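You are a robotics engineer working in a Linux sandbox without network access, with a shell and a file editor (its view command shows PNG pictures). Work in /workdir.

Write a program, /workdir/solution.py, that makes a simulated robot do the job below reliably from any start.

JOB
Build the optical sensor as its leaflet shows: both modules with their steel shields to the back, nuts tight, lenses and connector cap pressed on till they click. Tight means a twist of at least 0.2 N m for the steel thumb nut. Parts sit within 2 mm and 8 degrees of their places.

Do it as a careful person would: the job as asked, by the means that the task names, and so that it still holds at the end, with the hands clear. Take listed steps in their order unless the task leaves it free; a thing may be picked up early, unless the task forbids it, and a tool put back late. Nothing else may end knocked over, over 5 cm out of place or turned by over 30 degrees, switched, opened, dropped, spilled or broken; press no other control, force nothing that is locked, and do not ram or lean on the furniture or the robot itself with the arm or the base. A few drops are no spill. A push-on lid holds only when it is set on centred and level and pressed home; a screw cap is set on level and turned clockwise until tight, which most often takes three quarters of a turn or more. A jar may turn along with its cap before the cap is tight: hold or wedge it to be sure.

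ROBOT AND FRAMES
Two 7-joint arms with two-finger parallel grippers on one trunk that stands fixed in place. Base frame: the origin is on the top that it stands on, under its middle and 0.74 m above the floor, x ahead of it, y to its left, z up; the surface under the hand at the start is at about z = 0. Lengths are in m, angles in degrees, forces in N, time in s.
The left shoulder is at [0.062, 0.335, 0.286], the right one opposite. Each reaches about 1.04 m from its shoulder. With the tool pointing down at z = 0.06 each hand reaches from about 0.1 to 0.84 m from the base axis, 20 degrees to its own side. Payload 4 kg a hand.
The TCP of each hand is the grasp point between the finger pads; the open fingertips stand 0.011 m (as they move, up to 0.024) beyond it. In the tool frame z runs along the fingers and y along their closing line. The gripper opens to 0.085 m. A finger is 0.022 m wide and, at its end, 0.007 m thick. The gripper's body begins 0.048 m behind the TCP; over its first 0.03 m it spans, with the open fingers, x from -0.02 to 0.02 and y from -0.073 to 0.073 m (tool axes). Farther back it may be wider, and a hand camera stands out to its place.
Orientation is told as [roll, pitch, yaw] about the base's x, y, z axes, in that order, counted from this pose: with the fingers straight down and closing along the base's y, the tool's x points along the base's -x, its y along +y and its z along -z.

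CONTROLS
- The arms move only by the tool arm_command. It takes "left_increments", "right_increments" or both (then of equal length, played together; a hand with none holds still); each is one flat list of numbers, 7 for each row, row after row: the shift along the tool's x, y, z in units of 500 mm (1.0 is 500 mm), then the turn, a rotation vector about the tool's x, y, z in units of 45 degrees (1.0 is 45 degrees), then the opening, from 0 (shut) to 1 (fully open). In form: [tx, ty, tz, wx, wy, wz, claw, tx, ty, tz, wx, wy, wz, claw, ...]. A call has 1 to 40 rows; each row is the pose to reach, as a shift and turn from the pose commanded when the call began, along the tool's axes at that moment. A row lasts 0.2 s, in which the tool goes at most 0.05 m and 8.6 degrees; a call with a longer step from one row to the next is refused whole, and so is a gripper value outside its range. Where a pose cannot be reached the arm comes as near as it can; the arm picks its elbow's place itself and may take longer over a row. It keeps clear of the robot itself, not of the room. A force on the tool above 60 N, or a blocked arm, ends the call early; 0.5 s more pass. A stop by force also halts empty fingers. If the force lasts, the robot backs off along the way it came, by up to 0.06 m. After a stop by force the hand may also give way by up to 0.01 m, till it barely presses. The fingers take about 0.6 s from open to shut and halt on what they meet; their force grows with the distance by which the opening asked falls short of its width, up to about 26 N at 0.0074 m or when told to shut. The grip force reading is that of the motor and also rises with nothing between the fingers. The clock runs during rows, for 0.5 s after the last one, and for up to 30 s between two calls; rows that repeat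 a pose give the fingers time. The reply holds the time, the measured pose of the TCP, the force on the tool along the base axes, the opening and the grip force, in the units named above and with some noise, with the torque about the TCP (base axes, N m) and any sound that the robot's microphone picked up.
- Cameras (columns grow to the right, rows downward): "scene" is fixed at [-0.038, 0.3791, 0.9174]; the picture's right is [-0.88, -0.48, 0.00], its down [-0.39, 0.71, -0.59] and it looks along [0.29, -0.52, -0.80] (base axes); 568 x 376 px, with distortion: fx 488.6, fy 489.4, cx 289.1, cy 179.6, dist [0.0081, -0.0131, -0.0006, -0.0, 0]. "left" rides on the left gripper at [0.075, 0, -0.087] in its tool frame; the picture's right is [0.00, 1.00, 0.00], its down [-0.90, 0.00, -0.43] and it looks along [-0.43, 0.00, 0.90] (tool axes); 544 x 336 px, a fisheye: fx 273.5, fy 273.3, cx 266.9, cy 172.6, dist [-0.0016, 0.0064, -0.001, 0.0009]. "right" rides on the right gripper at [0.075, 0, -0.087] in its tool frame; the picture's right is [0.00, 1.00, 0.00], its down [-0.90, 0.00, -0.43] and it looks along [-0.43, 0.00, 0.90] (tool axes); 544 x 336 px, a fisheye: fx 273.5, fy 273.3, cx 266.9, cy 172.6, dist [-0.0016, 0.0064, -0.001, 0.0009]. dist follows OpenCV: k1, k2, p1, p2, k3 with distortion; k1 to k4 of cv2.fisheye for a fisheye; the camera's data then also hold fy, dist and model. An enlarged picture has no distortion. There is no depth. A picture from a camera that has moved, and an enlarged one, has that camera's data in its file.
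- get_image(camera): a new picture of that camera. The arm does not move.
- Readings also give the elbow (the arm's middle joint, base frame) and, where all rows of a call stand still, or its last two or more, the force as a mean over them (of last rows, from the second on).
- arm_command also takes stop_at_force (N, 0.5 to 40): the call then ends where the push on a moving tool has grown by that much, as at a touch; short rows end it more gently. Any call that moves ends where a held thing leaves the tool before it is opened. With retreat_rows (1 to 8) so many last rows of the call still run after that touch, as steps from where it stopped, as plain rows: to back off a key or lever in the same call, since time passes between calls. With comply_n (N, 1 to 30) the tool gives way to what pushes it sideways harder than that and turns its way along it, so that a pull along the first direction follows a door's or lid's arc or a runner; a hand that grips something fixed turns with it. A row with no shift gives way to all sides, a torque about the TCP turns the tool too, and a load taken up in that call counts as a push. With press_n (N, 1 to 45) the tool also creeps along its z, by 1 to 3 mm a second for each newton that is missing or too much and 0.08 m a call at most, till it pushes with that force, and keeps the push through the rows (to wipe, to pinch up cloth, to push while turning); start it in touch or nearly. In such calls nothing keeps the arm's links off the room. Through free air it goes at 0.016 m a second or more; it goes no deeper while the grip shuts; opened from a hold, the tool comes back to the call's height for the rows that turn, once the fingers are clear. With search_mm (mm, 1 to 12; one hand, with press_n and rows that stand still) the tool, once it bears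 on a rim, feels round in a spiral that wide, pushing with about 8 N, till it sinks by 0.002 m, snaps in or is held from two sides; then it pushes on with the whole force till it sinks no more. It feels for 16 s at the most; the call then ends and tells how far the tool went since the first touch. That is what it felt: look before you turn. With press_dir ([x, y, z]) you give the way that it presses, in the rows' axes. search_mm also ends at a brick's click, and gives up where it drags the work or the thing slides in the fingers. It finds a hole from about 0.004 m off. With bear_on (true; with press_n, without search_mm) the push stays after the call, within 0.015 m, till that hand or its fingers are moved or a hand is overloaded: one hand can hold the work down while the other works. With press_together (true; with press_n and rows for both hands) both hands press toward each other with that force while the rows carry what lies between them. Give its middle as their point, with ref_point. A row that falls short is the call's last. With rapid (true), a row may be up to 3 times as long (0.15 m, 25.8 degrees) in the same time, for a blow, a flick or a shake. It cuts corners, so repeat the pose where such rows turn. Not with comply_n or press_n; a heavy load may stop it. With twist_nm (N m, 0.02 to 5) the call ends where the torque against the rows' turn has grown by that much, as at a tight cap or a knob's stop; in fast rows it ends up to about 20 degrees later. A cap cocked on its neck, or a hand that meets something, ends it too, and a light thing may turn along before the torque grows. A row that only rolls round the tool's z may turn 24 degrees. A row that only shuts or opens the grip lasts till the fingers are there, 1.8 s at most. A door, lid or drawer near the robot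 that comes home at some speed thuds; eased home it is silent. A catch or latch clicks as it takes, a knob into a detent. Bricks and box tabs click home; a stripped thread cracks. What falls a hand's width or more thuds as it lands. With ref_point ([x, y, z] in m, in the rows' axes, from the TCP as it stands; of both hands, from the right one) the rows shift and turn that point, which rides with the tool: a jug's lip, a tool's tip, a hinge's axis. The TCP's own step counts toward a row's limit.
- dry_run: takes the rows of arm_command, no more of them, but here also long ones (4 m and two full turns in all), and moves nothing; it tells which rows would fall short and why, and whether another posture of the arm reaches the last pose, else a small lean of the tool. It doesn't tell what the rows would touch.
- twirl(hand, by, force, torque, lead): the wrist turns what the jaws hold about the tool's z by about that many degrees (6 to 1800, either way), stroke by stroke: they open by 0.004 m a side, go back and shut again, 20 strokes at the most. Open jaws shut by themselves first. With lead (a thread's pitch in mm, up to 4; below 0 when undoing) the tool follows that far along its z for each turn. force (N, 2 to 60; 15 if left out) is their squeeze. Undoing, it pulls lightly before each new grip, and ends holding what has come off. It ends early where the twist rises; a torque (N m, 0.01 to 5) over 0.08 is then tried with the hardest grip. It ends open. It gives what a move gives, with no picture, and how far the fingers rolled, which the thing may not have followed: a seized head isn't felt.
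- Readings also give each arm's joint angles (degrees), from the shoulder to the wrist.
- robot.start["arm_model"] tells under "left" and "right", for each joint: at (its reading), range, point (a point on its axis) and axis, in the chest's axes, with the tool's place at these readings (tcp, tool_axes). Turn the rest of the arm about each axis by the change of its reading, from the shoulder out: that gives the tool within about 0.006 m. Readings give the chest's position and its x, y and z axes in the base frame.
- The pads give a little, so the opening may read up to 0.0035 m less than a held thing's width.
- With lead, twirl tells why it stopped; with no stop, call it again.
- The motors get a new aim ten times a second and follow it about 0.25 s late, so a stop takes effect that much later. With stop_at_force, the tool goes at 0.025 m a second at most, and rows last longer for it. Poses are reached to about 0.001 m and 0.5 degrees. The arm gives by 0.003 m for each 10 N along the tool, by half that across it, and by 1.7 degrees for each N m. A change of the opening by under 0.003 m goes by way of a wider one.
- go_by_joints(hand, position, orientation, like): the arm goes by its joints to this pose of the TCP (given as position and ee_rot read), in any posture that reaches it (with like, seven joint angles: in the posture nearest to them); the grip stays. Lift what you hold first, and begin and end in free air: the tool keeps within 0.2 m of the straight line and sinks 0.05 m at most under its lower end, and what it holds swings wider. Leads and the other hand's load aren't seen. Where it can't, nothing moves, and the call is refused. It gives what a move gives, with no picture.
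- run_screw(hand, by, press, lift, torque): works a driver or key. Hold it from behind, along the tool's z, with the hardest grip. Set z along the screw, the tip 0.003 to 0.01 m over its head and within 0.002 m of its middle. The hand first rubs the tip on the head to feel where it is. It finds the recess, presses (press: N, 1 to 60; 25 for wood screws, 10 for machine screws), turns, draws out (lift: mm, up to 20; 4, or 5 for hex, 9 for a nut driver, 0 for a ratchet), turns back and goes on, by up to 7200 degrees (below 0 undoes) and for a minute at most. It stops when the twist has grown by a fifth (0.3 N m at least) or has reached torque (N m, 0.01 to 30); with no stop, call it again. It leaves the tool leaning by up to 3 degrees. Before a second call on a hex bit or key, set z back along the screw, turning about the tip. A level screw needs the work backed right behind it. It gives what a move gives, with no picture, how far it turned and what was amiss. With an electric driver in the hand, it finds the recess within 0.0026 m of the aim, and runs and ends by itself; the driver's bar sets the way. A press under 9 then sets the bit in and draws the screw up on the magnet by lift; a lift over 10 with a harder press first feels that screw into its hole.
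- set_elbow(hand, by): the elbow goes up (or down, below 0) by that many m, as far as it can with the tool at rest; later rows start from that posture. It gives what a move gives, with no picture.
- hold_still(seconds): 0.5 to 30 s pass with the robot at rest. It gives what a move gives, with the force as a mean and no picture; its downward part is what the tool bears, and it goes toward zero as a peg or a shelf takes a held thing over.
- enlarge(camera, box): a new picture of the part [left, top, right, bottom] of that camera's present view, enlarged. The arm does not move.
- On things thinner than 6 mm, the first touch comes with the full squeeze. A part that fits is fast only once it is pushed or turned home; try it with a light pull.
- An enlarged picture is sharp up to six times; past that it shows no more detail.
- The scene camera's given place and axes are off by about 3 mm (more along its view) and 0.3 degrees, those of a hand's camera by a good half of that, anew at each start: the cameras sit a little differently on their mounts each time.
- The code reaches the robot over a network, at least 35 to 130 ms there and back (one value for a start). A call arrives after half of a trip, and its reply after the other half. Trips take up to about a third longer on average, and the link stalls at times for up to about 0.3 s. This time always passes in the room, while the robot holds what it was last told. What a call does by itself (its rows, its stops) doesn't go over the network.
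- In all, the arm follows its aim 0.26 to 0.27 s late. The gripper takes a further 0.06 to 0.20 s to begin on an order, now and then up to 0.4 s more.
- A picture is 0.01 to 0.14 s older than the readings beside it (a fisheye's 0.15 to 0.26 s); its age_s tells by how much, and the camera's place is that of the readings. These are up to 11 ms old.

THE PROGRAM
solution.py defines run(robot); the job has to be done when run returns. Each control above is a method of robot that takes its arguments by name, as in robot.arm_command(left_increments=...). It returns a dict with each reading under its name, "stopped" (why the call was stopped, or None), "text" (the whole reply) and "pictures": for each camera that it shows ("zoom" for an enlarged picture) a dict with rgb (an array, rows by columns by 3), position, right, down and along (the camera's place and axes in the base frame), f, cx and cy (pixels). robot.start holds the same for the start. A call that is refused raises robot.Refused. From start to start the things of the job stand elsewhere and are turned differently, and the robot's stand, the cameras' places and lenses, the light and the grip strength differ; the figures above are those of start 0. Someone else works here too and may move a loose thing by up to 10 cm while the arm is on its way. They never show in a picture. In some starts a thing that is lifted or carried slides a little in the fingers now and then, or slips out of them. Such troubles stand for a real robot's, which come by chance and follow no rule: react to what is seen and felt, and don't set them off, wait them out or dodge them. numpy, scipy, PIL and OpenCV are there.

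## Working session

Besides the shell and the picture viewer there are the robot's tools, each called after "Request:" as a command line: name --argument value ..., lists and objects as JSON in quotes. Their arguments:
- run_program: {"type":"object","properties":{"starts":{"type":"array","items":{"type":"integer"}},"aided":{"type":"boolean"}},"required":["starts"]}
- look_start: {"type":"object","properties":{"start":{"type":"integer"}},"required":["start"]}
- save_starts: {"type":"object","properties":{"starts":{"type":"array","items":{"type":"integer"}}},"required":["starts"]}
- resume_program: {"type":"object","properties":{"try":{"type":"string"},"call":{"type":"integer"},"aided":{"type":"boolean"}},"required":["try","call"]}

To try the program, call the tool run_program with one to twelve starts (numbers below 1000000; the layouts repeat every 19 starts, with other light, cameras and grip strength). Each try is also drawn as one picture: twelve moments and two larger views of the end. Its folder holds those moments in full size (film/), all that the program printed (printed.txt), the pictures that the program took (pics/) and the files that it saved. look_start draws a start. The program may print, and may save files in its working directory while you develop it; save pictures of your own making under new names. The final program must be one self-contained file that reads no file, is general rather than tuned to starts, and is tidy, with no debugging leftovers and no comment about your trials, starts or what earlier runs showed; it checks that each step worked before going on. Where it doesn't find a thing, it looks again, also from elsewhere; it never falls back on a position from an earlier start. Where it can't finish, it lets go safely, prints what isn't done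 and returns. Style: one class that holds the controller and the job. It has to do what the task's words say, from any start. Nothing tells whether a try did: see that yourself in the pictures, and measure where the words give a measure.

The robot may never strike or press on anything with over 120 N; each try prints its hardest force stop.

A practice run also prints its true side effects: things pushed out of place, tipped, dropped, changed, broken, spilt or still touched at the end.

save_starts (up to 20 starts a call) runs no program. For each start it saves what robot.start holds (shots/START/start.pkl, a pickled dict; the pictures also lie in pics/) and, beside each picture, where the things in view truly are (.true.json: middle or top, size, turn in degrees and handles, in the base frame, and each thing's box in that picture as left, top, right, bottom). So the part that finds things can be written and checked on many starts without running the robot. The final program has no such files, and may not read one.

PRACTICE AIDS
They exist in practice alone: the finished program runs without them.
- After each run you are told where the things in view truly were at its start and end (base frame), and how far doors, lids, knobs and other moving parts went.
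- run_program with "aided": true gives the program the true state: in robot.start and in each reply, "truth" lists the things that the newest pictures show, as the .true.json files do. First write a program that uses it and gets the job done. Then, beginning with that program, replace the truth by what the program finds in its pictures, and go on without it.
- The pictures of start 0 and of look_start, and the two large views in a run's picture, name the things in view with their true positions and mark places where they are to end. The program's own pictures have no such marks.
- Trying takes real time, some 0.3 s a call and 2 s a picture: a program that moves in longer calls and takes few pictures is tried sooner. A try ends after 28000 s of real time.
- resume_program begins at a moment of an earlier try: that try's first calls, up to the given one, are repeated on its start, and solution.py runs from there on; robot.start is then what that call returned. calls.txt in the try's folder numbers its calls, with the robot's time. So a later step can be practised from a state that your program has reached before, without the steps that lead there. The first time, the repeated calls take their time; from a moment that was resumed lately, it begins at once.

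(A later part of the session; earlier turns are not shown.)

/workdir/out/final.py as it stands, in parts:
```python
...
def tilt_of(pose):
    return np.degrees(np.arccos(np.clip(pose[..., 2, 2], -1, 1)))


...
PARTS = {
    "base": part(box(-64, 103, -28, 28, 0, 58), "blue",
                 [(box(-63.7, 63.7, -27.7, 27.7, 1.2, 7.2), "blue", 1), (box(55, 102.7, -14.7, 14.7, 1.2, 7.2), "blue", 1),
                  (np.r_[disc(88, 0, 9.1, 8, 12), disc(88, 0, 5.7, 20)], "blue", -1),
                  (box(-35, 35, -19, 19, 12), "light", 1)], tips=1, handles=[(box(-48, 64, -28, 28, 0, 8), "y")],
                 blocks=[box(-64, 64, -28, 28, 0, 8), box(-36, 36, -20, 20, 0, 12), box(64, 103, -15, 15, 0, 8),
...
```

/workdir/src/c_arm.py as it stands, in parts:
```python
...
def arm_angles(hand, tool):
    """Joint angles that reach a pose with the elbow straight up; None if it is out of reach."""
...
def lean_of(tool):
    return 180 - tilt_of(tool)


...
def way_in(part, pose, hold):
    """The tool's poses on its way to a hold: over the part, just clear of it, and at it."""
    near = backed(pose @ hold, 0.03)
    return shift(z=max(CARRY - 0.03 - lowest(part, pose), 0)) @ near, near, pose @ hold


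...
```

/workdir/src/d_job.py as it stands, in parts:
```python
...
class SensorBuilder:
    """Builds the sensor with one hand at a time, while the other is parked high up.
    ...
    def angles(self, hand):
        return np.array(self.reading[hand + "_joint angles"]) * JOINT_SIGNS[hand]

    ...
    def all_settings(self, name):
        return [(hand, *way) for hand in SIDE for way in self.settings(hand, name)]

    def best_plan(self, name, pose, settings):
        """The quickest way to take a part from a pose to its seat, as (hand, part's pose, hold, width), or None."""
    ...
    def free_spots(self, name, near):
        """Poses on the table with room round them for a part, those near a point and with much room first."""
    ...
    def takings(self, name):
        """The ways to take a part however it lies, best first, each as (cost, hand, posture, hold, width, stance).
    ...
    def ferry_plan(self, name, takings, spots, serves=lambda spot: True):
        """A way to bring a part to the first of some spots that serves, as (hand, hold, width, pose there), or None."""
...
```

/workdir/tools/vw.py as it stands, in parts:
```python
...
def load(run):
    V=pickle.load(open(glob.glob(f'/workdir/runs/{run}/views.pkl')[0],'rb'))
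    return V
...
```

```bash
cd /workdir; tail -5 runs/023_start12/calls.txt | cut -c1-300; cat > dev/r1.py <<'E'
exec(open('/workdir/dev/lib.py').read())
def restore(path):
    S=pickle.load(open(path,'rb')) if isinstance(path,str) else path
    class R: start=S['reading']
    b=SensorBuilder(R); b.__dict__.update(S); return b
if __name__=='__main__':
  for p in sys.argv[1:]:
    b=restore(p); print(p,b.hand,b.held,b.angles(b.hand),b.aim[:3,3]*1000)
    name=b.held or [n for n in b.examined if n in b.places][0]
    settings=b.all_settings(name); T=b.takings(name)
    print([(round(t[0]),t[1][0],round(lean_of(b.places[name]@t[3])),round(tilt_of(t[5]))) for t in T[:8]])
    way=b.ferry_plan(name,T,b.free_spots(name,b.places[name][:2,3]),lambda s:b.best_plan(name,s,settings))
    h,hold,w,pose=way
    print(h,arm_angles(h,way_in(PARTS[name],b.places[name],hold)[0]),arm_angles(h,way_in(PARTS[name],pose,hold)[0]))
E
python3 dev/r1.py runs/023_start12/state914.pkl runs/023_start9/state785.pkl runs/023_start9/state832.pkl; python3 - <<'E'
import pickle
s=pickle.load(open('/workdir/shots/9/start.pkl','rb'))
for h in ('left','right'):
    m=s['arm_model'][h]; print(h,[j['range'] for j in m['joints']] if 'joints' in m else m)
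E
grep -A12 "#82[0-9] EXAM" runs/023_start9/log.txt | cut -c1-150
```

```text
1027 2597.1 s arm_command
1028 2598.6 s arm_command
1029 2599.8 s arm_command
1030 2602.7 s go_by_joints
1031 2603.9 s arm_command
runs/023_start12/state914.pkl right yellow lens [40.6 56.6  1.3 73.5  1.2 94.7  3.1] [333.2  -74.36  95.5 ]
[(145, 'r', 45, 80), (145, 'r', 45, 90), (146, 'r', 45, 80), (147, 'r', 45, 90), (147, 'r', 45, 80), (147, 'r', 45, 80), (148, 'r', 30, 105), (148, 'r', 30, 105)]
right [ 77.95  40.81   0.   116.63 -49.95  57.41 155.63] [ 56.1   55.33   0.    77.77 -13.24  90.31 -13.68]
runs/023_start9/state785.pkl left second nut [-101.3   33.8   -2.6   80.     1.7   66.4   87.9] [ -56.73 -176.73  200.  ]
[(154, 'l', 44, 80), (154, 'l', 47, 90), (155, 'l', 44, 90), (157, 'l', 28, 105), (157, 'l', 45, 80), (157, 'l', 45, 90), (157, 'l', 32, 105), (158, 'l', 29, 105)]
left [-46.51  44.95   0.   104.36 -69.94  49.88 140.73] [-105.31   50.9     0.     89.06   48.76   65.09   43.17]
runs/023_start9/state832.pkl left None [ -91.8   33.6   -0.4   80.1    0.1   66.4 -136.1] [  39.85 -189.61  200.  ]
[(145, 'l', 43, 85), (147, 'l', 43, 85), (147, 'l', 43, 90), (149, 'l', 28, 105), (150, 'l', 43, 90), (151, 'l', 32, 105), (151, 'l', 43, 90), (152, 'l', 28, 105)]
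left [-61.74  46.45   0.    87.11 -35.63  61.01 126.91] [-107.02   51.31    0.     88.     47.58   66.34   42.89]
left {'at': [52.47, 24.06, 8.36, 88.28, -3.67, 67.93, 136.57], 'range': [[-175.0, 175.0], [-126.0, 126.0], [-175.0, 175.0], [2.0, 145.0], [-175.0, 175.0], [-117.0, 117.0], [-175.0, 175.0]], 'point': [[0.06, 0.33, -0.1283], [0.0643, 0.3333, 0.0], [0.1216, 0.2691, 0.1921], [0.1693, 0.1966, 0.3839], [0.3051, 0.0593, 0.3052], [0.3762, -0.0084, 0.2654], [0.3761, -0.0085, 0.0979]], 'axis': [[0.0, 0.0, -1.0], [0.793, 0.6092, 0.0], [0.2484, -0.3233, 0.9131], [0.7038, 0.708, 0.0592], [0.6728, -0.6373, -0.3757], [0.6877, 0.726, -0.0001], [0.0, -0.0001, -1.0]], 'slides': [False, False, False, False, False, False, False], 'tcp': [0.3761, -0.0085, -0.0441], 'tool_axes': [[-1.0, 0.0003, 0.0], [0.0003, 1.0, -0.0001], [0.0, -0.0001, -1.0]]}
right {'at': [31.28, 26.37, 64.93, 87.61, -24.02, 81.27, -145.0], 'range': [[-175.0, 175.0], [-126.0, 126.0], [-175.0, 175.0], [2.0, 145.0], [-175.0, 175.0], [-117.0, 117.0], [-175.0, 175.0]], 'point': [[0.06, -0.33, -0.1283], [0.0628, -0.3346, 0.0], [0.146, -0.2915, 0.1885], [0.2288, -0.238, 0.3744], [0.4007, -0.3512, 0.3405], [0.4866, -0.4111, 0.3245], [0.4869, -0.411, 0.1571]], 'axis': [[0.0, 0.0, 1.0], [-0.5192, 0.8546, 0.0], [-0.3796, -0.2306, -0.8959], [0.4736, 0.7835, -0.4023], [-0.8099, 0.5669, 0.1506], [0.5735, 0.8192, 0.0002], [-0.0011, 0.0006, 1.0]], 'slides': [False, False, False, False, False, False, False], 'tcp': [0.487, -0.4111, 0.015], 'tool_axes': [[-1.0, -0.0002, -0.0011], [-0.0002, 1.0, -0.0006], [0.0011, -0.0006, -1.0]]}
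 2019 #829 EXAM second nut v228 s=0.95 tilt 178 low -1 rel [ -43.  -101.9  -28.2] true tilt 180 err [ 0.1 -0.  -1.1] 
 2019 #829 PICK second nut left lean 43 open 33 from [ 149.4 -177.    15.4]
 2050 #830    . arm l  [ 142.4 -168.9  124.6] F [0.1, -0.6, -0.1] w33.0 g0  
 2052 #831    . go_ l  [  39.2 -189.8  200.7] F [-0.4, 1.0, -0.2] w33.0 g0  
 2052 #832 REFUSED go_by_joints it found no way there; nothing moved
 2052 #832 SETBACK Refused('it found no way there; nothing moved')
 2052 #832 TRACE Traceback (most recent call last):
  File "solution.py", line 1569, in f
    try: step(*a)
         ~~~~^^^^
  File "solution.py", line 1566, in mount
    def mount(s,name): super().mount(name); s.say('BUILT',name)
                       ~~~~~~~~~~~~~^^^^^^
```

```bash
cd /workdir && ls && wc -l src/*.py dev/*.py tools/* && cat tools/mk.sh && ls runs 2>/dev/null | tail -5
```

```text
dev
out
pics
runs
shots
solution.py
src
start0
tools
   224 src/a_head.py
   275 src/b_parts.py
   219 src/c_arm.py
   766 src/d_job.py
    94 dev/base.py
    15 dev/c1.py
    16 dev/c10.py
     3 dev/c2.py
     8 dev/c3.py
    15 dev/c4.py
    13 dev/c5.py
    13 dev/c6.py
    39 dev/c7.py
    17 dev/c8.py
    17 dev/c9.py
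    24 dev/cases.py
    24 dev/e1.py
    25 dev/e2.py
    34 dev/e3.py
    63 dev/e4.py
    15 dev/e5.py
    43 dev/fake.py
    11 dev/g1.py
    23 dev/g2.py
    31 dev/g3.py
    20 dev/g4.py
   126 dev/geo.py
    26 dev/l1.py
     7 dev/l2.py
    22 dev/lib.py
    95 dev/log.py
    69 dev/m0.py
    19 dev/m1.py
    28 dev/m2.py
    34 dev/m3.py
    13 dev/m4.py
    12 dev/m5.py
     8 dev/m6.py
    14 dev/r1.py
    20 dev/s1.py
    13 dev/t1.py
    19 dev/t2.py
    16 dev/t3.py
    12 dev/t4.py
    10 dev/t5.py
    16 dev/t6.py
     8 dev/t7.py
    60 dev/v1.py
    64 dev/x1.py
    31 dev/x2.py
    19 tools/an.py
     4 tools/ed.py
    25 tools/ex.py
    23 tools/lay.py
     3 tools/mk.sh
    15 tools/mont.py
     5 tools/show.py
     8 tools/vs.py
    16 tools/vw.py
  2907 total
cd /workdir; cat src/a_head.py src/b_parts.py src/c_arm.py src/d_job.py > out/final.py
if [ "$1" = final ]; then cp out/final.py solution.py; else cat out/final.py dev/log.py $1 > solution.py; fi
python3 -m pyflakes out/final.py 2>/dev/null; python3 -c "import ast;ast.parse(open('/workdir/solution.py').read())"; date
022_start9
023_start12
023_start16
023_start4
023_start9
```

```bash
cd /workdir && cat src/d_job.py | sed -n 1,520p
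```

```text
# ---------------------------------------------------------------- the job

GOOD_FIT = 0.62
TRIES = 9
MIDDLE = np.array([0.33, 0])
OVERLOOKS = ((10, 8), (28, -8), (18, 22))
WIDE_LOOKS = ((0.5, 0.05, 0.3), (0.25, 0.28, 0.33))
CLOSE_LOOKS = tuple((x, y, 0.19) for x in (0.11, 0.39) for y in (0.42, 0.13, -0.15)) + ((0.15, -0.36, 0.17),)
LARGE_PARTS = ("base", "hood", "gasket", "board")
SLIDING = np.array([0.004, 0.001, 0.002, 0.01, 0.1, 0.01])
SEATED = np.array([0.0015, 0.0015, 1e-5, 1e-5, 1e-5, 0.01])
PITCH = 1 * MM
NUT_TORQUES = (0.3, 0.3, 0.3, 0.3, 0.25, 0.22)


class SensorBuilder:
    """Builds the sensor with one hand at a time, while the other is parked high up.

    A step that goes wrong raises RuntimeError; the part is then looked for and the step tried again.
    """

    def __init__(self, robot):
        self.robot = robot
        self.reading = robot.start
        self.heard = ""
        self.hand = "left"
        self.aim = self.tool()
        self.opening = FULL_OPENING
        self.mounts = {}
        self.room = list(STAND)
        self.places = {}
        self.lost = set()
        self.examined = set()
        self.built = ["base"]
        self.held = None
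        self.grip = None
        self.chance = np.random.default_rng(0)

    # ------------------------------------------------------------ readings and moves

    def call(self, control, **arguments):
        reply = getattr(self.robot, control)(**arguments)
        if "left_position" in reply:
            self.reading = reply
        self.heard += f" {reply.get('heard') or ''}"
        return reply

    def tool(self):
        pose = shift(*self.reading[self.hand + "_position"])
        pose[:3, :3] = Rotation.from_euler("xyz", self.reading[self.hand + "_ee_rot"], degrees=True).as_matrix()
        return pose @ DOWN

    def angles(self, hand):
        return np.array(self.reading[hand + "_joint angles"]) * JOINT_SIGNS[hand]

    def width(self):
        return self.reading[self.hand + "_gripper_width"]

    def move(self, pose, pace=0.02, **stops):
        """Goes straight to a pose, by pace (m) a row; tells whether something stopped it."""
        step = between(self.aim, pose)
        count = int(np.clip(np.ceil(max(np.linalg.norm(step[:3]) / pace, np.linalg.norm(step[3:]) / pace / 5)), 1, 40))
        scaled = np.r_[step[:3] / 0.5, np.degrees(step[3:]) / 45]
        rows = [np.r_[scaled * (k + 1) / count, self.opening / FULL_OPENING] for k in range(count)]
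        stopped = self.call("arm_command", **{self.hand + "_increments": np.ravel(rows).tolist()}, **stops)["stopped"]
        if stopped:
            done = between(self.aim, self.tool())[:3] @ step[:3] / max(step[:3] @ step[:3], 1e-9)
            pose = self.aim @ twist(step * np.clip(done, 0, 1))
        self.aim = pose
        self.check_hold()
        return bool(stopped)

    def feel(self, pose, pace, force):
        """Goes gently to a pose; tells whether the hand met something on the way, twice over."""
        return all(self.move(pose, pace, stop_at_force=force) for _ in range(2))

    def set_opening(self, opening):
        self.opening = min(opening, FULL_OPENING)
        self.move(self.aim)

    def check_hold(self):
        if self.held and (self.width() < 1.5 * MM or "left the tool" in (self.reading["stopped"] or "")):
            raise RuntimeError(f"the {self.let_go()} has left the fingers")

    def let_go(self):
        """Takes note that the held part is free, somewhere under the hand; gives its name."""
        name, pose, self.held = self.held, self.tool() @ self.grip, None
        self.places[name] = flat(*pose[:2, 3], 0, yaw_of(pose))
        self.lost.add(name)
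        return name

    def swing(self, angles):
        """Goes to a posture by the joints."""
        pose = arm_frames(self.hand, angles)[3]
        reply = self.call("go_by_joints", hand=self.hand, position=pose[:3, 3].tolist(),
                          orientation=Rotation.from_matrix((pose @ DOWN)[:3, :3]).as_euler("xyz", True).tolist(),
                          like=(angles * JOINT_SIGNS[self.hand]).tolist())
        self.aim = self.tool() if reply["stopped"] else pose
        self.check_hold()
        if reply["stopped"]:
            raise RuntimeError(f"the arm was stopped: {reply['stopped']}")

    def travel(self, angles):
        """Goes to a posture by a way that is clear of all that is known."""
        if angles is None:
            raise RuntimeError("the place is out of reach")
        for stop in self.route(self.angles(self.hand), angles):
            self.swing(stop)

    def park(self):
        self.travel(parked(self.hand))
        self.set_opening(0)

    def use(self, hand):
        if hand != self.hand:
            self.park()
            self.hand = hand
            self.aim = arm_frames(hand, parked(hand))[3]

    # ------------------------------------------------------------ clear ways

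    def surroundings(self, hand):
        return self.room + parked_solids("left" if hand == "right" else "right")

    def obstacles(self, hand, *left_out):
        return self.surroundings(hand) + [solid(pose, THINGS[name].bounds) for name, pose in self.places.items()
                                          if name not in left_out]

    def blocks(self, *left_out):
        """Solids that fit the things on the table closely, also the parts that are built together."""
        poses = {**self.places, **{name: self.seat(name) for name in self.built}}
        return [solid(pose, block) for name, pose in poses.items() if name not in left_out
                for block in THINGS[name].blocks]

    def carried(self):
        if not self.held:
            return hand_balls(self.opening)
        return np.r_[hand_balls(self.width()), moved(self.grip, part_balls(PARTS[self.held]))]

    def route(self, start, goal):
        """The postures by which the arm gets from one posture to another soonest, clear of all that is known."""
        hand, carried, solids = self.hand, self.carried(), self.obstacles(self.hand, self.held) + [TABLE]

        def gap(postures):
            return gaps(np.vstack([arm_balls(hand, angles, carried) for angles in postures]), solids).min()

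        def clear(a, b):
            postures = np.linspace(a, b, 3 + int(np.abs(b - a)[:6].max() / 1.5 + abs(b[6] - a[6]) / 10))
            track = np.array([arm_frames(hand, angles)[3][:3, 3] for angles in postures])
            bulge = np.linalg.norm(track - np.linspace(track[0], track[-1], len(track)), axis=1).max()
            return (bulge < 0.15 and track[:, 2].min() > min(track[[0, -1], 2]) - 0.005
                    and gap(postures) > min(2 * CLEARANCE, gap([a, b]) - MM))

        if clear(start, goal):
            return [goal]
        stops = [arm_angles(hand, shift(z=rise) @ arm_frames(hand, end)[3])
                 for end in (start, goal) for rise in (0.03, 0.1, 0.2)]
        for heading, reach, height in itertools.product(np.linspace(start[0], goal[0], 5), (0.3, 0.41, 0.52, 0.62),
                                                        (0.125, 0.2, 0.34)):
            angles = arm_angles(hand, shoulder(hand) @ turn("z", heading) @ shift(reach, 0, height - 0.286)
                                @ turn("z", 180) @ DOWN)
            if angles is not None:
                stops += [np.r_[angles[:6], roll] for roll in np.linspace(start[6], goal[6], 3)]
        stops = np.array([start, goal] + [a for a in stops if a is not None and gap([a]) > 3 * CLEARANCE])
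        steps = np.abs(stops[:, None] - stops)
        cost = 25 + steps.max(2) + 0.3 * steps[..., :6].sum(2)
        checked = set()
        for _ in range(1500):
            before = dijkstra(cost, indices=0, return_predecessors=True)[1]
            way = [1]
            while before[way[0]] >= 0:
                way.insert(0, before[way[0]])
            if len(way) == 1:
                break
            for a, b in zip(way, way[1:]):
                if (a, b) not in checked and not clear(stops[a], stops[b]):
                    cost[a, b] = cost[b, a] = 0
                    break
                checked.add((a, b))
            else:
                return stops[way[1:]]
        raise RuntimeError("the arm has no clear way")

    def approach(self, hand, tools, balls, solids):
        """The first posture of a hand that can go through some poses clear of the solids, or None."""
        postures = [arm_angles(hand, tool) for tool in tools]
        if any(angles is None for angles in postures) or np.ptp(postures, axis=0)[6] > 90:
            return None
        clear = gaps(np.vstack([arm_balls(hand, angles, balls) for angles in postures]), solids).min() > CLEARANCE
        return postures[0] if clear else None

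    def stands(self, hand, point, ahead, rolls):
        """Clear postures with the open hand over a point, with the wrist as near to some angles as may be."""
        solids, balls = self.obstacles(hand), hand_balls(FULL_OPENING) + (0, 0, 0, 2 * CLEARANCE)
        postures = [self.approach(hand, [flat(*point, yaw) @ DOWN @ shift(ahead)], balls, solids)
                    for yaw in range(0, 360, 15)]
        postures = [angles for angles in postures if angles is not None]
        return [min(postures, key=lambda angles: abs(angles[6] - roll)) for roll in rolls if postures]

    # ------------------------------------------------------------ looking

    def look(self, points, hand=None):
        """An enlarged picture of the region round some points."""
        hand = hand or self.hand
        lens = self.robot.start["pictures"][hand]
        tool = self.tool() if hand == self.hand else arm_frames(hand, self.angles(hand))[3]
        local = apply(np.linalg.inv(tool @ CAMERA), points)
        aside = np.linalg.norm(local[:, :2], axis=1, keepdims=True) + 1e-9
        pixels = local[:, :2] / aside * np.arctan2(aside, local[:, 2:]) * lens["f"] + (lens["cx"], lens["cy"])
        size = np.array(lens["rgb"].shape[1::-1])
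        middle = np.clip((pixels.min(0) + pixels.max(0)) / 2, 45, size - 45)
        half = np.maximum(np.ptp(pixels, axis=0) / 2, 45)
        corners = np.clip([middle - half, middle + half], 0, size)
        picture = self.call("enlarge", camera=hand, box=corners.astype(int).ravel().tolist())["pictures"]["zoom"]
        pose = shift(*picture["position"])
        pose[:3, :3] = Rotation.from_matrix(np.c_[picture["right"], picture["down"], picture["along"]]).as_matrix()
        own = self.carried() if hand == self.hand else hand_balls(0)
        return {"pose": pose @ self.mounts.get(hand, shift()), "f": picture["f"],
                "least": 0.6, "slack": (0.8 if hand in self.mounts else 1.5) * MM,
                "centre": np.array([picture["cx"], picture["cy"]]), "maps": colour_maps(picture["rgb"]),
                "balls": moved(tool, np.delete(own, np.argmax(own[:, 0] * (own[:, 2] < -0.09)), 0))}

    def look_at(self, pose, corners, margin=0.012):
        self.call("hold_still", seconds=0.5)
        low, high = (corners.min(0) - margin) / MM, (corners.max(0) + margin) / MM
        return self.look(apply(pose, box(low[0], high[0], low[1], high[1], *corners[[0, -1], 2] / MM)))

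    def overlook(self, regions, ahead):
        """Pictures of regions (x, y to the camera's own side, radius) of the table, from both hands."""
        return [self.look(disc(0, 0, radius / MM, 0) + (x + ahead, y * SIDE[hand], 0), hand)
                for hand in SIDE for x, y, radius in regions]

    def sightings(self, view, name, known):
        """Where a picture shows a part, clear of the things known, each time as (score, name, pose)."""
        solids = STAND + [solid(pose, THINGS[other].bounds) for other, pose in known.items() if other != "rest"]

        def possible(point):
            ray = np.linspace(point, view["pose"][:3, 3], 100)
            return (-0.1 < point[0] < 0.68 and abs(point[1]) < 0.72 and in_sight(view, ray[:1])[0]
                    and gaps(np.c_[ray, np.full(100, 0.003)], solids).min() > 0)

        if name == "base":
            top = PARTS[next(top for top in ("hood", "gasket", "base") if top in self.built)]
            starts = [(0, pose @ turn("z", yaw) @ np.linalg.inv(top.seat))
                      for pose in guesses(view, top, top.seat[2, 3], possible) for yaw in range(0, 360, top.alike)]
        else:
            starts = [(0.1 * rank, pose) for rank, level in enumerate(PARTS[name].levels)
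                      for pose in guesses(view, PARTS[name], level, possible)]
        marks = stack_marks(self.built) if name == "base" else PARTS[name].marks
        reaches = (12, 8, 5, 3, 1.5, 1) if name in LARGE_PARTS else (5, 4, 2.5, 1.5, 1)
        fits = [(doubt, *fit([view], marks, pose, LYING, reaches)) for doubt, pose in starts]
        return [(score - doubt, name, pose) for doubt, pose, score in fits if score > GOOD_FIT]

    def recognise(self, views, names, known):
        """Adds to the things known those parts that the pictures show best."""
        seen = [sighting for view in views for name in names if name not in known
                for sighting in self.sightings(view, name, known)]
        for _, name, pose in sorted(seen, key=lambda sighting: -sighting[0]):
            solids = [solid(place, THINGS[other].bounds) for other, place in known.items()]
            if name not in known and gaps(np.array([[*pose[:3, 3], 0.005]]), solids)[0] > 0:
                known[name] = pose

    def find_room(self, views):
        """Finds the leaflet, behind which the hands have no business, and the wall on the right."""
        fits = [fit([view], FIGURE.marks, pose) for view in views for pose in guesses(view, FIGURE, 0)]
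        pose, score = max(fits, key=lambda found: found[1], default=(None, 0))
        if score > GOOD_FIT:
            wall = wall_foot(self.look(disc(350, -600, 280, 0), "right"))
            self.places["leaflet"] = pose @ FACE
            self.room += [solid(pose, box(-2000, 2000, 190, 500, 0, 2000)),
                          solid(shift(y=wall), box(-2000, 2000, -500, 0, 0, 2000), 0.02)]

    def survey(self, wanted):
        """Looks over the table with both hands, from one posture after another, till the wanted things show.

        Gives the things that it sees and the closer pictures. A part that has fallen or lies askew isn't noted.
        """
        loose = ["base"] + [name for name in PARTS if name not in self.built]
        wide, close = [], []
        self.park()
        for count, posture in enumerate(OVERLOOKS):
            if count:
                self.stand(*posture)
            self.call("hold_still", seconds=0.5)
            wide += self.overlook(WIDE_LOOKS, 0.06 * count)
            close += self.overlook(CLOSE_LOOKS, 0.06 * count)
            if "leaflet" not in self.places:
                self.find_room(wide + close)
            seen = {name: pose for name, pose in self.places.items() if name == "leaflet"}
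            self.recognise(wide + close, [name for name in loose if name in LARGE_PARTS], seen)
            known = {**{name: pose for name, pose in self.places.items() if name == "base"}, **seen}
            if "base" in known:
                self.recognise(close, [name for name in loose if name not in LARGE_PARTS], known)
            if all(name in (seen if name == "base" else known) for name in wanted):
                break
        if count:
            self.stand(*OVERLOOKS[0])
        for name, pose in known.items():
            if name == "base" or name not in self.lost | self.examined:
                self.note(name, pose)
        missing = [name for name in wanted if name not in self.places]
        if missing:
            raise RuntimeError("not found: " + ", ".join(missing))
        return known, close

    def stand(self, heading, lean):
        """Brings both arms to a posture high over the table."""
        for self.hand in SIDE:
            self.swing(parked(self.hand, heading, lean))
            self.set_opening(0)

    def note(self, name, pose):
        self.places[name] = pose
        self.lost.discard(name)
        self.examined.discard(name)
        if name == "gasket" and abs(pose[2, 3] - PARTS[name].levels[0]) < 0.1 * MM:
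            self.places["rest"] = shift(z=-pose[2, 3]) @ pose

    def spot(self, name, margin=0.02):
        """Measures a part anew from close by; gives how far it lies from where it was thought to be."""
        part, before = PARTS[name], self.places[name]
        view = self.look_at(before, part.bounds, margin)
        if name == "base":
            view.update(least=0.3, slack=1.5 * MM)
        pose, score = fit([view], stack_marks(self.built) if name == "base" else part.marks, before)
        if score < 0.8:
            others = {other: place for other, place in self.places.items() if other != name}
            score, _, pose = max([(score, name, pose)] + self.sightings(view, name, others), key=lambda s: s[0])
        if score < GOOD_FIT:
            self.lost.add(name)
            raise RuntimeError(f"the {name} isn't where it was")
        self.note(name, turned_like(part, pose, before))
        return apart(part, pose, before)

    def calibrate(self):
        """Finds how the hand's camera really sits, from pictures of the base taken from several sides and heights."""
        stands = self.stands(self.hand, apply(self.places["base"], (0.015, 0, 0.09)), -0.015, (-105, 0, 105))
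        if self.hand in self.mounts or not stands:
            return
        self.set_opening(FULL_OPENING)
        views = []
        for angles in stands:
            self.travel(angles)
            if not views and self.spot("base") > 0.03:
                raise RuntimeError("the base has moved")
            views.append(self.look_at(self.places["base"], PARTS["base"].bounds))
            self.move(shift(z=0.1) @ self.aim, 0.04)
            views.append(self.look_at(self.places["base"], PARTS["base"].bounds))
        mount, self.places["base"], score = fit_mount(views, stack_marks(self.built), self.places["base"])
        if score < GOOD_FIT:
            raise RuntimeError("the pictures of the base don't agree")
        self.mounts[self.hand] = mount

    # ------------------------------------------------------------ parts that have fallen or been moved

    def known_marks(self, left_out):
        marks = [(THINGS[name].all_round[0], pose) for name, pose in self.places.items() if name not in (left_out, "base")]
        return marks + [(mark, self.places["base"]) for mark in stack_marks(self.built)]

    def look_round(self, point, size):
        """Pictures from four sides of the table round a point, wide enough for a part of some size near it."""
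        height = 0.11 + size
        self.rise(height)
        ways = [(hand, self.stands(hand, (*point + share * (MIDDLE - point), height), 0.015, (-135, -45, 45, 135)))
                for share in (0, 0.2) for hand in SIDE]
        hand, stands = max(ways, key=lambda way: (min(len({angles[6] for angles in way[1]}), 3),
                                                  way[0] in self.mounts, way[0] == self.hand))
        views = []
        if stands:
            self.use(hand)
            self.calibrate()
            self.set_opening(FULL_OPENING)
        for angles in sorted(stands, key=lambda angles: -angles[6] * np.sign(self.angles(hand)[6])):
            self.travel(angles)
            self.call("hold_still", seconds=0.5)
            view = self.look(disc(*point / MM, size / MM + 55, 0, 40))
            views.append(dict(view, slack=max(view["slack"], MM)))
        return views

    def examine(self, name, point):
        """Looks closely for a part near a point, in any attitude; tells whether it is there."""
        part, seat = PARTS[name], self.seat(name)
        views = self.look_round(point, np.abs(part.bounds).max())
        if not views:
            return False
        starts = rough_poses(views, part, point, self.known_marks(name))
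        if np.linalg.norm(seat[:2, 3] - point) < 0.06:
            starts += [seat @ shift(*offset * MM) for offset in np.array(list(itertools.product((-8, 0, 8), (-8, 0, 8), (0, 5))))]
        pose, score = locate(views, part, starts, [] if name in LARGE_PARTS else self.blocks(name, "base"))
        if score < GOOD_FIT:
            return False
        if lowest(part, pose) < (2 if self.hand in self.mounts else 8) * MM:
            pose = shift(z=-lowest(part, pose)) @ pose
        level = levelled(part, pose)
        self.note(name, pose if level is None else level)
        self.examined.add(name)
        return True

    def find(self, name):
        """Looks for a part where it was last, then wherever the table shows it or its colour, then all round."""
        last = self.places[name][:2, 3]
        if self.examine(name, last):
            return
        known, views = self.survey([name])
        marks, tried = self.known_marks(name), []
        sighted = [pose[:2, 3] for other, pose in known.items() if other == name]
        stains = [point[:2] for view in views for point in traces(view, PARTS[name].colour, marks)]
        ring = list(last + disc(0, 0, 110, 0)[::6, :2])
        for point in sighted + sorted(stains, key=lambda point: np.linalg.norm(point - last)) + ring:
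            if len(tried) < 14 and all(np.linalg.norm(point - other) > 0.045 for other in tried):
                tried.append(point)
                if self.examine(name, point):
                    return
        raise RuntimeError(f"the {name} isn't to be found")

    # ------------------------------------------------------------ planning

    def seat(self, name):
        return self.places["base"] @ PARTS[name].seat

    def over_seat(self, name):
        """A part's pose squared up to its seat, if it lies level in it or right over it; else None."""
        pose, seat = self.places[name], self.seat(name)
        seat[2, 3] = max(seat[2, 3], pose[2, 3])
        if apart(PARTS[name], pose, seat) > 3.5 * MM:
            return None
        seat[:2, 3] = pose[:2, 3]
        return seat

    def settings(self, hand, name):
        """The ways in which a hand can set a part in, each as (rank, hold, width, posture over the seat)."""
        part, seat, solids = PARTS[name], self.seat(name), self.obstacles(hand, name, "base")
        ways = []
        for rank, yaw in enumerate(part.turns):
            hold, width = grasp(part, yaw)
            angles = self.approach(hand, way_in(part, seat, hold), hand_balls(width + PLAY), solids)
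            if angles is not None:
                ways.append((rank // 2, hold, width, angles))
        if "nut" in name:
            sweep = np.vstack([moved(seat @ hold, hand_balls(0.04)) for hold, _ in (grasp(part, y) for y in part.turns)])
            clear = gaps(sweep, solids).min() > CLEARANCE
            ways = [(2 * (hand == "right"), *way[1:]) for way in ways if clear and 0 < way[3][6] < 100]
        return ways

    def all_settings(self, name):
        return [(hand, *way) for hand in SIDE for way in self.settings(hand, name)]

    def best_plan(self, name, pose, settings):
        """The quickest way to take a part from a pose to its seat, as (hand, part's pose, hold, width), or None."""
        part, plans, solids = PARTS[name], [], {hand: self.obstacles(hand, name) for hand in SIDE}
        yaws = range(0, 360, max(part.alike, 30)) if levelled(part, pose) is not None else ()
        for (hand, rank, hold, width, end), yaw in itertools.product(settings, yaws):
            turned = pose @ turn("z", yaw)
            start = self.approach(hand, way_in(part, turned, hold), hand_balls(width + WIDE_PLAY), solids[hand])
            if start is not None:
                time = np.abs(start - self.angles(hand)).max() + 1.5 * np.abs(end - start).max()
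                time += 200 * rank + 150 * (hand != self.hand) + 400 * (hand not in self.mounts)
                plans.append((time, (hand, turned, hold, width)))
        return min(plans, key=lambda plan: plan[0], default=(0, None))[1]

    def free_spots(self, name, near):
        """Poses on the table with room round them for a part, those near a point and with much room first."""
        part, balls = PARTS[name], part_balls(PARTS[name])
        spots = [flat(x, y, 0, yaw) for x in np.arange(0.14, 0.5, 0.02) for y in np.arange(-0.3, 0.31, 0.02)
                 for yaw in range(0, part.alike, 30)]
        room = gaps(np.vstack([moved(spot, balls) for spot in spots]), self.obstacles(self.hand, name))
        room = room.reshape(len(spots), -1).min(1)
        cost = np.linalg.norm(np.array(spots)[:, :2, 3] - near[:2], axis=1) - 6 * np.minimum(room, 0.045)
        return [spots[k] for k in np.argsort(cost) if room[k] > 0.015]

    def takings(self, name):
        """The ways to take a part however it lies, best first, each as (cost, hand, posture, hold, width, stance).

        A little chance in the costs keeps a hold that has failed from being chosen every time.
        """
        part, pose, blocks, ways = PARTS[name], self.places[name], self.blocks(name), []
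        for (cost, hold, width, stance), hand in itertools.product(best_pinches(part, pose, blocks), SIDE):
            start = self.approach(hand, way_in(part, pose, hold), fine_hand(width + PLAY), self.surroundings(hand) + blocks)
            if start is not None:
                ways.append((cost + 8 * (hand != self.hand) + self.chance.uniform(0, 8), hand, start, hold, width, stance))
        return sorted(ways, key=lambda way: way[0])

    def ferry_plan(self, name, takings, spots, serves=lambda spot: True):
        """A way to bring a part to the first of some spots that serves, as (hand, hold, width, pose there), or None."""
        part, solids = PARTS[name], {hand: self.obstacles(hand, name) for hand in SIDE}
        yaws = range(0, 360, max(part.alike, 45))
        for group, spot in itertools.product((takings[:6], takings[6:24], takings[24:60]), spots):
            ways = []
            for (cost, hand, start, hold, width, stance), yaw in itertools.product(group, yaws):
                pose = spot @ turn("z", yaw) @ stance
                end = self.approach(hand, way_in(part, pose, hold), hand_balls(width + PLAY), solids[hand])
                if end is not None:
                    ways.append((cost + 0.05 * np.abs(end - start).max(), (hand, hold, width, pose)))
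            if ways and serves(spot):
                return min(ways, key=lambda way: way[0])[1]
        return None

    def awkward_parts(self, base):
        """How many loose parts would have to be moved first with the base in a pose; many if one can't go in."""
        before, self.places["base"] = self.places["base"], base
        count = 0
        for name in (name for name in PARTS if name not in self.built):
            settings = self.all_settings(name)
            count += 20 if not settings else self.best_plan(name, self.places[name], settings) is None
        self.places["base"] = before
        return count

    def base_plan(self):
        """A way to bring the bare base to where the hands can serve it better, or None if it stands well."""
        now = self.awkward_parts(self.places["base"])
        if now < 2:
            return None
        takings = self.takings("base")
        spots = [spot for spot in self.free_spots("base", MIDDLE)[:200] if self.ferry_plan("base", takings, [spot])][:24]
        counts = [self.awkward_parts(spot) for spot in spots]
        better = [spots[k] for k in np.argsort(counts, kind="stable") if counts[k] <= now - 2]
        return self.ferry_plan("base", takings, better)
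```

```bash
cd /workdir && sed -n 520,770p src/d_job.py
```

```text
    # ------------------------------------------------------------ handling

    def reach_for(self, name, hand, hold, opening):
        """Brings the open fingers round a part; one that hasn't just been examined is measured from above first."""
        self.use(hand)
        self.set_opening(opening)
        self.travel(arm_angles(hand, way_in(PARTS[name], self.places[name], hold)[0]))
        if name not in self.examined and self.spot(name) > 0.015:
            raise RuntimeError(f"the {name} lies elsewhere")
        over, near, at = way_in(PARTS[name], self.places[name], hold)
        self.move(over)
        if self.feel(near, 0.005, 5) or self.move(at, 0.0025, stop_at_force=4) and (
                np.linalg.norm(between(self.tool(), at)[:3]) > 4.5 * MM):
            self.lost.add(name)
            raise RuntimeError(f"the fingers met something on the way to the {name}")

    def take(self, name, hold, width):
        opening = self.opening
        self.set_opening(0)
        if self.width() < 1.5 * MM or abs(self.width() - width) > 4.5 * MM:
            self.set_opening(opening)
            self.lost.add(name)
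            raise RuntimeError(f"the fingers didn't close on the {name} as they should")
        offset = np.linalg.inv(hold) @ np.linalg.inv(self.places[name]) @ self.tool()
        self.held, self.grip = name, shift(-offset[0, 3], 0, -offset[2, 3]) @ np.linalg.inv(hold)

    def lift(self):
        """Takes the held part straight up to the height at which it is carried."""
        self.heard = ""
        height = CARRY - lowest(PARTS[self.held], self.aim @ self.grip)
        if height > MM:
            slow = height if self.held in self.examined else min(height, 0.01)
            top = shift(z=height) @ self.aim
            self.move(shift(z=slow) @ self.aim, 0.005)
            if slow < height:
                self.move(top)

    def release(self):
        self.let_go()
        self.set_opening(self.width() + PLAY)
        self.rise()

    def rise(self, height=CARRY + 0.025):
        """Takes the empty hand up, clear of the parts."""
        if self.aim[2, 3] < height - MM:
            self.move(backed(self.aim, 0.025), 0.006)
        if self.aim[2, 3] < height - MM:
            self.move(shift(z=height - self.aim[2, 3]) @ self.aim)

    def put_down(self, pose):
        """Sets the held part on the table in a pose, by feel."""
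        over, near, at = way_in(PARTS[self.held], pose, np.linalg.inv(self.grip))
        self.travel(arm_angles(self.hand, over))
        if not self.feel(near, 0.005, 5):
            self.feel(shift(z=-0.004) @ at, 0.002, 3)
        self.release()

    def ferry(self, name, way):
        """Brings a part to another spot on the table and finds how it lies there."""
        if way is None:
            self.lost.add(name)
            raise RuntimeError(f"no hand can get at the {name}")
        hand, hold, width, pose = way
        self.reach_for(name, hand, hold, width + PLAY)
        self.take(name, hold, width)
        self.lift()
        self.put_down(pose)
        if name in self.examined:
            self.find(name)
        else:
            self.spot(name)

    def give_up_hold(self):
        """Sets what the hand holds down on a free spot, or right below if there is none."""
        self.lift()
        name, start = self.held, self.angles(self.hand)
        pose = self.aim @ self.grip
        stance = on_table(PARTS[name], turn("z", -yaw_of(pose)) @ pose)
        way = self.ferry_plan(name, [(0, self.hand, start, np.linalg.inv(self.grip), self.width(), stance)],
                              self.free_spots(name, pose[:2, 3]))
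        self.put_down(way[3] if way else shift(z=-lowest(PARTS[name], pose)) @ pose)

    def measure_grip(self):
        """Measures how the held part sits in the fingers now; tells whether it shows there."""
        part, tool = PARTS[self.held], self.tool()
        view = dict(self.look_at(tool @ self.grip, part.bounds, 0.006), balls=np.zeros((0, 4)))
        tool = self.tool()
        pose, score = fit([view], part.marks, tool @ self.grip, SLIDING, (4, 3, 2, 1.5, 1, 1), tool)
        if score > 0.5:
            self.grip = np.linalg.inv(tool) @ pose
        return score > 0.5

    def measure_seat(self, name):
        """A part's seat, as the parts right round it show it; the gasket lies too loosely to tell."""
        view = self.look_at(self.seat(name), PARTS[name].bounds, 0.012 if name in LARGE_PARTS else 0.02)
        marks = stack_marks(self.built, [other for other in self.built if other != "gasket"])
        return fit([view], marks, self.places["base"], SEATED, (2.5, 1.5, 1, 1), self.seat(name))[0] @ PARTS[name].seat

    def bring_over(self, name):
        """Carries a part to the base, measures its seat and the hold, and gives the tool's pose at the seat."""
        part, hold, solids = PARTS[name], np.linalg.inv(self.grip), self.obstacles(self.hand, name)
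        ahead = {"gasket": [], "hood": [], "board": [(-0.055, 0)]}.get(name, [(-0.04, 0)])
        stands = [self.approach(self.hand, [way_in(part, self.seat(name), hold)[0] @ shift(*offset)],
                                self.carried() + (0, 0, 0, CLEARANCE), solids)
                  for offset in ahead + [(0, 0.095), (0, -0.095), (0, 0)]]
        self.travel(next((angles for angles in stands if angles is not None), None))
        if self.spot("base") > 0.015:
            raise RuntimeError("the base has moved")
        seat = self.measure_seat(name)
        self.move(way_in(part, seat, hold)[0])
        if not self.measure_grip() or lean_of(self.grip) > (4 if "nut" in name else 12):
            raise RuntimeError(f"the {name} has slid too far in the fingers")
        return seat @ np.linalg.inv(self.grip)

    def height(self, tool):
        """How high the held part is over its seat, with the tool in a pose."""
        return (tool @ self.grip)[2, 3] - PARTS[self.held].seat[2, 3]

    def push_home(self, name):
        """Lowers the held part, pushing harder step by step; tells whether it is home, by its click or its height."""
        clicks = name == "cap" or "lens" in name
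        for force in (8, 14, 20) if clicks else (4, 9):
            self.move(shift(z=-self.height(self.aim) - 0.0004 * force - MM) @ self.aim, 0.0015, stop_at_force=force)
            if clicks and self.heard.rfind("snap") > self.heard.rfind("pop"):
                return True
            if not clicks and self.height(self.tool()) < (8 if "nut" in name else 3 if "module" in name else 2) * MM:
                return True
        return False

    def set_in(self, name):
        """Carries the held part to its seat and pushes it home."""
        part = PARTS[name]
        for _ in range(3):
            self.lift()
            entry = shift(z=part.entry + 2 * MM - part.seat[2, 3]) @ self.bring_over(name)
            if not self.feel(entry, 0.004, 4) and self.push_home(name):
                return
        raise RuntimeError(f"the {name} doesn't go in")

    def tighten(self, name):
        """Runs the held nut down its stud till the twist tells that it is tight, and not merely cocked."""
        to_go = min(self.height(self.tool()), 6 * MM) - 2.2 * MM
        self.let_go()
        for torque in NUT_TORQUES:
            reply = self.call("twirl", hand=self.hand, by=900, force=15, torque=torque, lead=PITCH / MM)
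            to_go -= reply["fingers rolled"] / 360 * PITCH
            if "twist" in (reply["stopped"] or ""):
                break
        self.aim, self.opening = self.tool(), self.width()
        self.rise(CARRY + 0.055)
        if "twist" not in (reply["stopped"] or "") or to_go > 0:
            raise RuntimeError(f"the {name} didn't come tight")

    def inspect(self, name):
        """Tells whether a picture shows a part in its place."""
        part = PARTS[name]
        view = dict(self.look_at(self.places["base"], PARTS["base"].bounds), least=0.3, slack=1.5 * MM)
        base, score = fit([view], stack_marks(self.built + [name]), self.places["base"])
        pose, own_score = fit([view], part.marks, base @ part.seat, LYING, (2.5, 1.5, 1))
        return min(score, own_score) > 0.5 and np.linalg.norm((pose - base @ part.seat)[:2, 3]) < 2 * MM

    def fetch(self, name):
        """Takes a part in the hold for setting it in; if it lies awkwardly, it is first moved and turned upright."""
        settings = self.all_settings(name)
        if not settings:
            raise RuntimeError(f"no hand can reach the place of the {name}")
        for _ in range(5):
            plan = self.best_plan(name, self.places[name], settings)
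            if plan:
                break
            self.ferry(name, self.ferry_plan(name, self.takings(name), self.free_spots(name, self.places[name][:2, 3]),
                                             lambda spot: self.best_plan(name, spot, settings)))
        else:
            raise RuntimeError(f"the {name} still lies awkwardly")
        hand, self.places[name], hold, width = plan
        self.use(hand)
        self.calibrate()
        self.reach_for(name, hand, hold, width + WIDE_PLAY)
        if name not in self.examined and self.spot(name, 0.008) > 0.004:
            raise RuntimeError(f"the {name} has moved")
        self.take(name, hold, width)

    def reseat(self, name):
        """Takes hold of a part that lies right over its seat, and pushes it; tells whether it is home."""
        settings = sorted(self.all_settings(name), key=lambda way: (way[0] != self.hand, way[1]))
        if not settings:
            raise RuntimeError(f"no hand can reach the place of the {name}")
        hand, _, hold, width, _ = settings[0]
        self.places[name] = self.over_seat(name)
        self.reach_for(name, hand, hold, width + PLAY)
        self.take(name, hold, width)
        return self.push_home(name)

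    def mount(self, name):
        """Takes a part from where it lies and builds it in."""
        if "base" in self.lost:
            self.survey(["base"])
        if name in self.lost:
            self.find(name)
        way = self.base_plan() if self.built == ["base"] and name not in self.examined else None
        if way:
            self.ferry("base", way)
        home = False
        if self.over_seat(name) is None:
            self.fetch(name)
        else:
            home = self.reseat(name)
        if not home:
            self.set_in(name)
        if "nut" in name:
            self.tighten(name)
        else:
            self.release()
        if not home and not self.inspect(name):
            raise RuntimeError(f"the {name} doesn't show in its place")
        del self.places[name]
        self.built.append(name)

    def attempt(self, step, *arguments):
        """Tries a step till it works, now and then with a new look over the table; tells whether it did."""
        for count in range(TRIES):
            try:
                if self.held:
                    self.give_up_hold()
                self.rise()
                if count % 3 == 2:
                    self.survey(["base"])
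                step(*arguments)
                return True
            except (RuntimeError, ValueError, self.robot.Refused) as trouble:
                print(f"Setback: {trouble}")
        return False

    def build(self):
        self.stand(*OVERLOOKS[0])
        if self.attempt(self.survey, ["leaflet", *PARTS]):
            for name in list(PARTS)[1:]:
                if not self.attempt(self.mount, name):
                    break
        self.attempt(self.park)
        missing = [name for name in PARTS if name not in self.built]
        print("Not built in: " + ", ".join(missing) if missing else "The sensor is built.")


def run(robot):
    SensorBuilder(robot).build()
```

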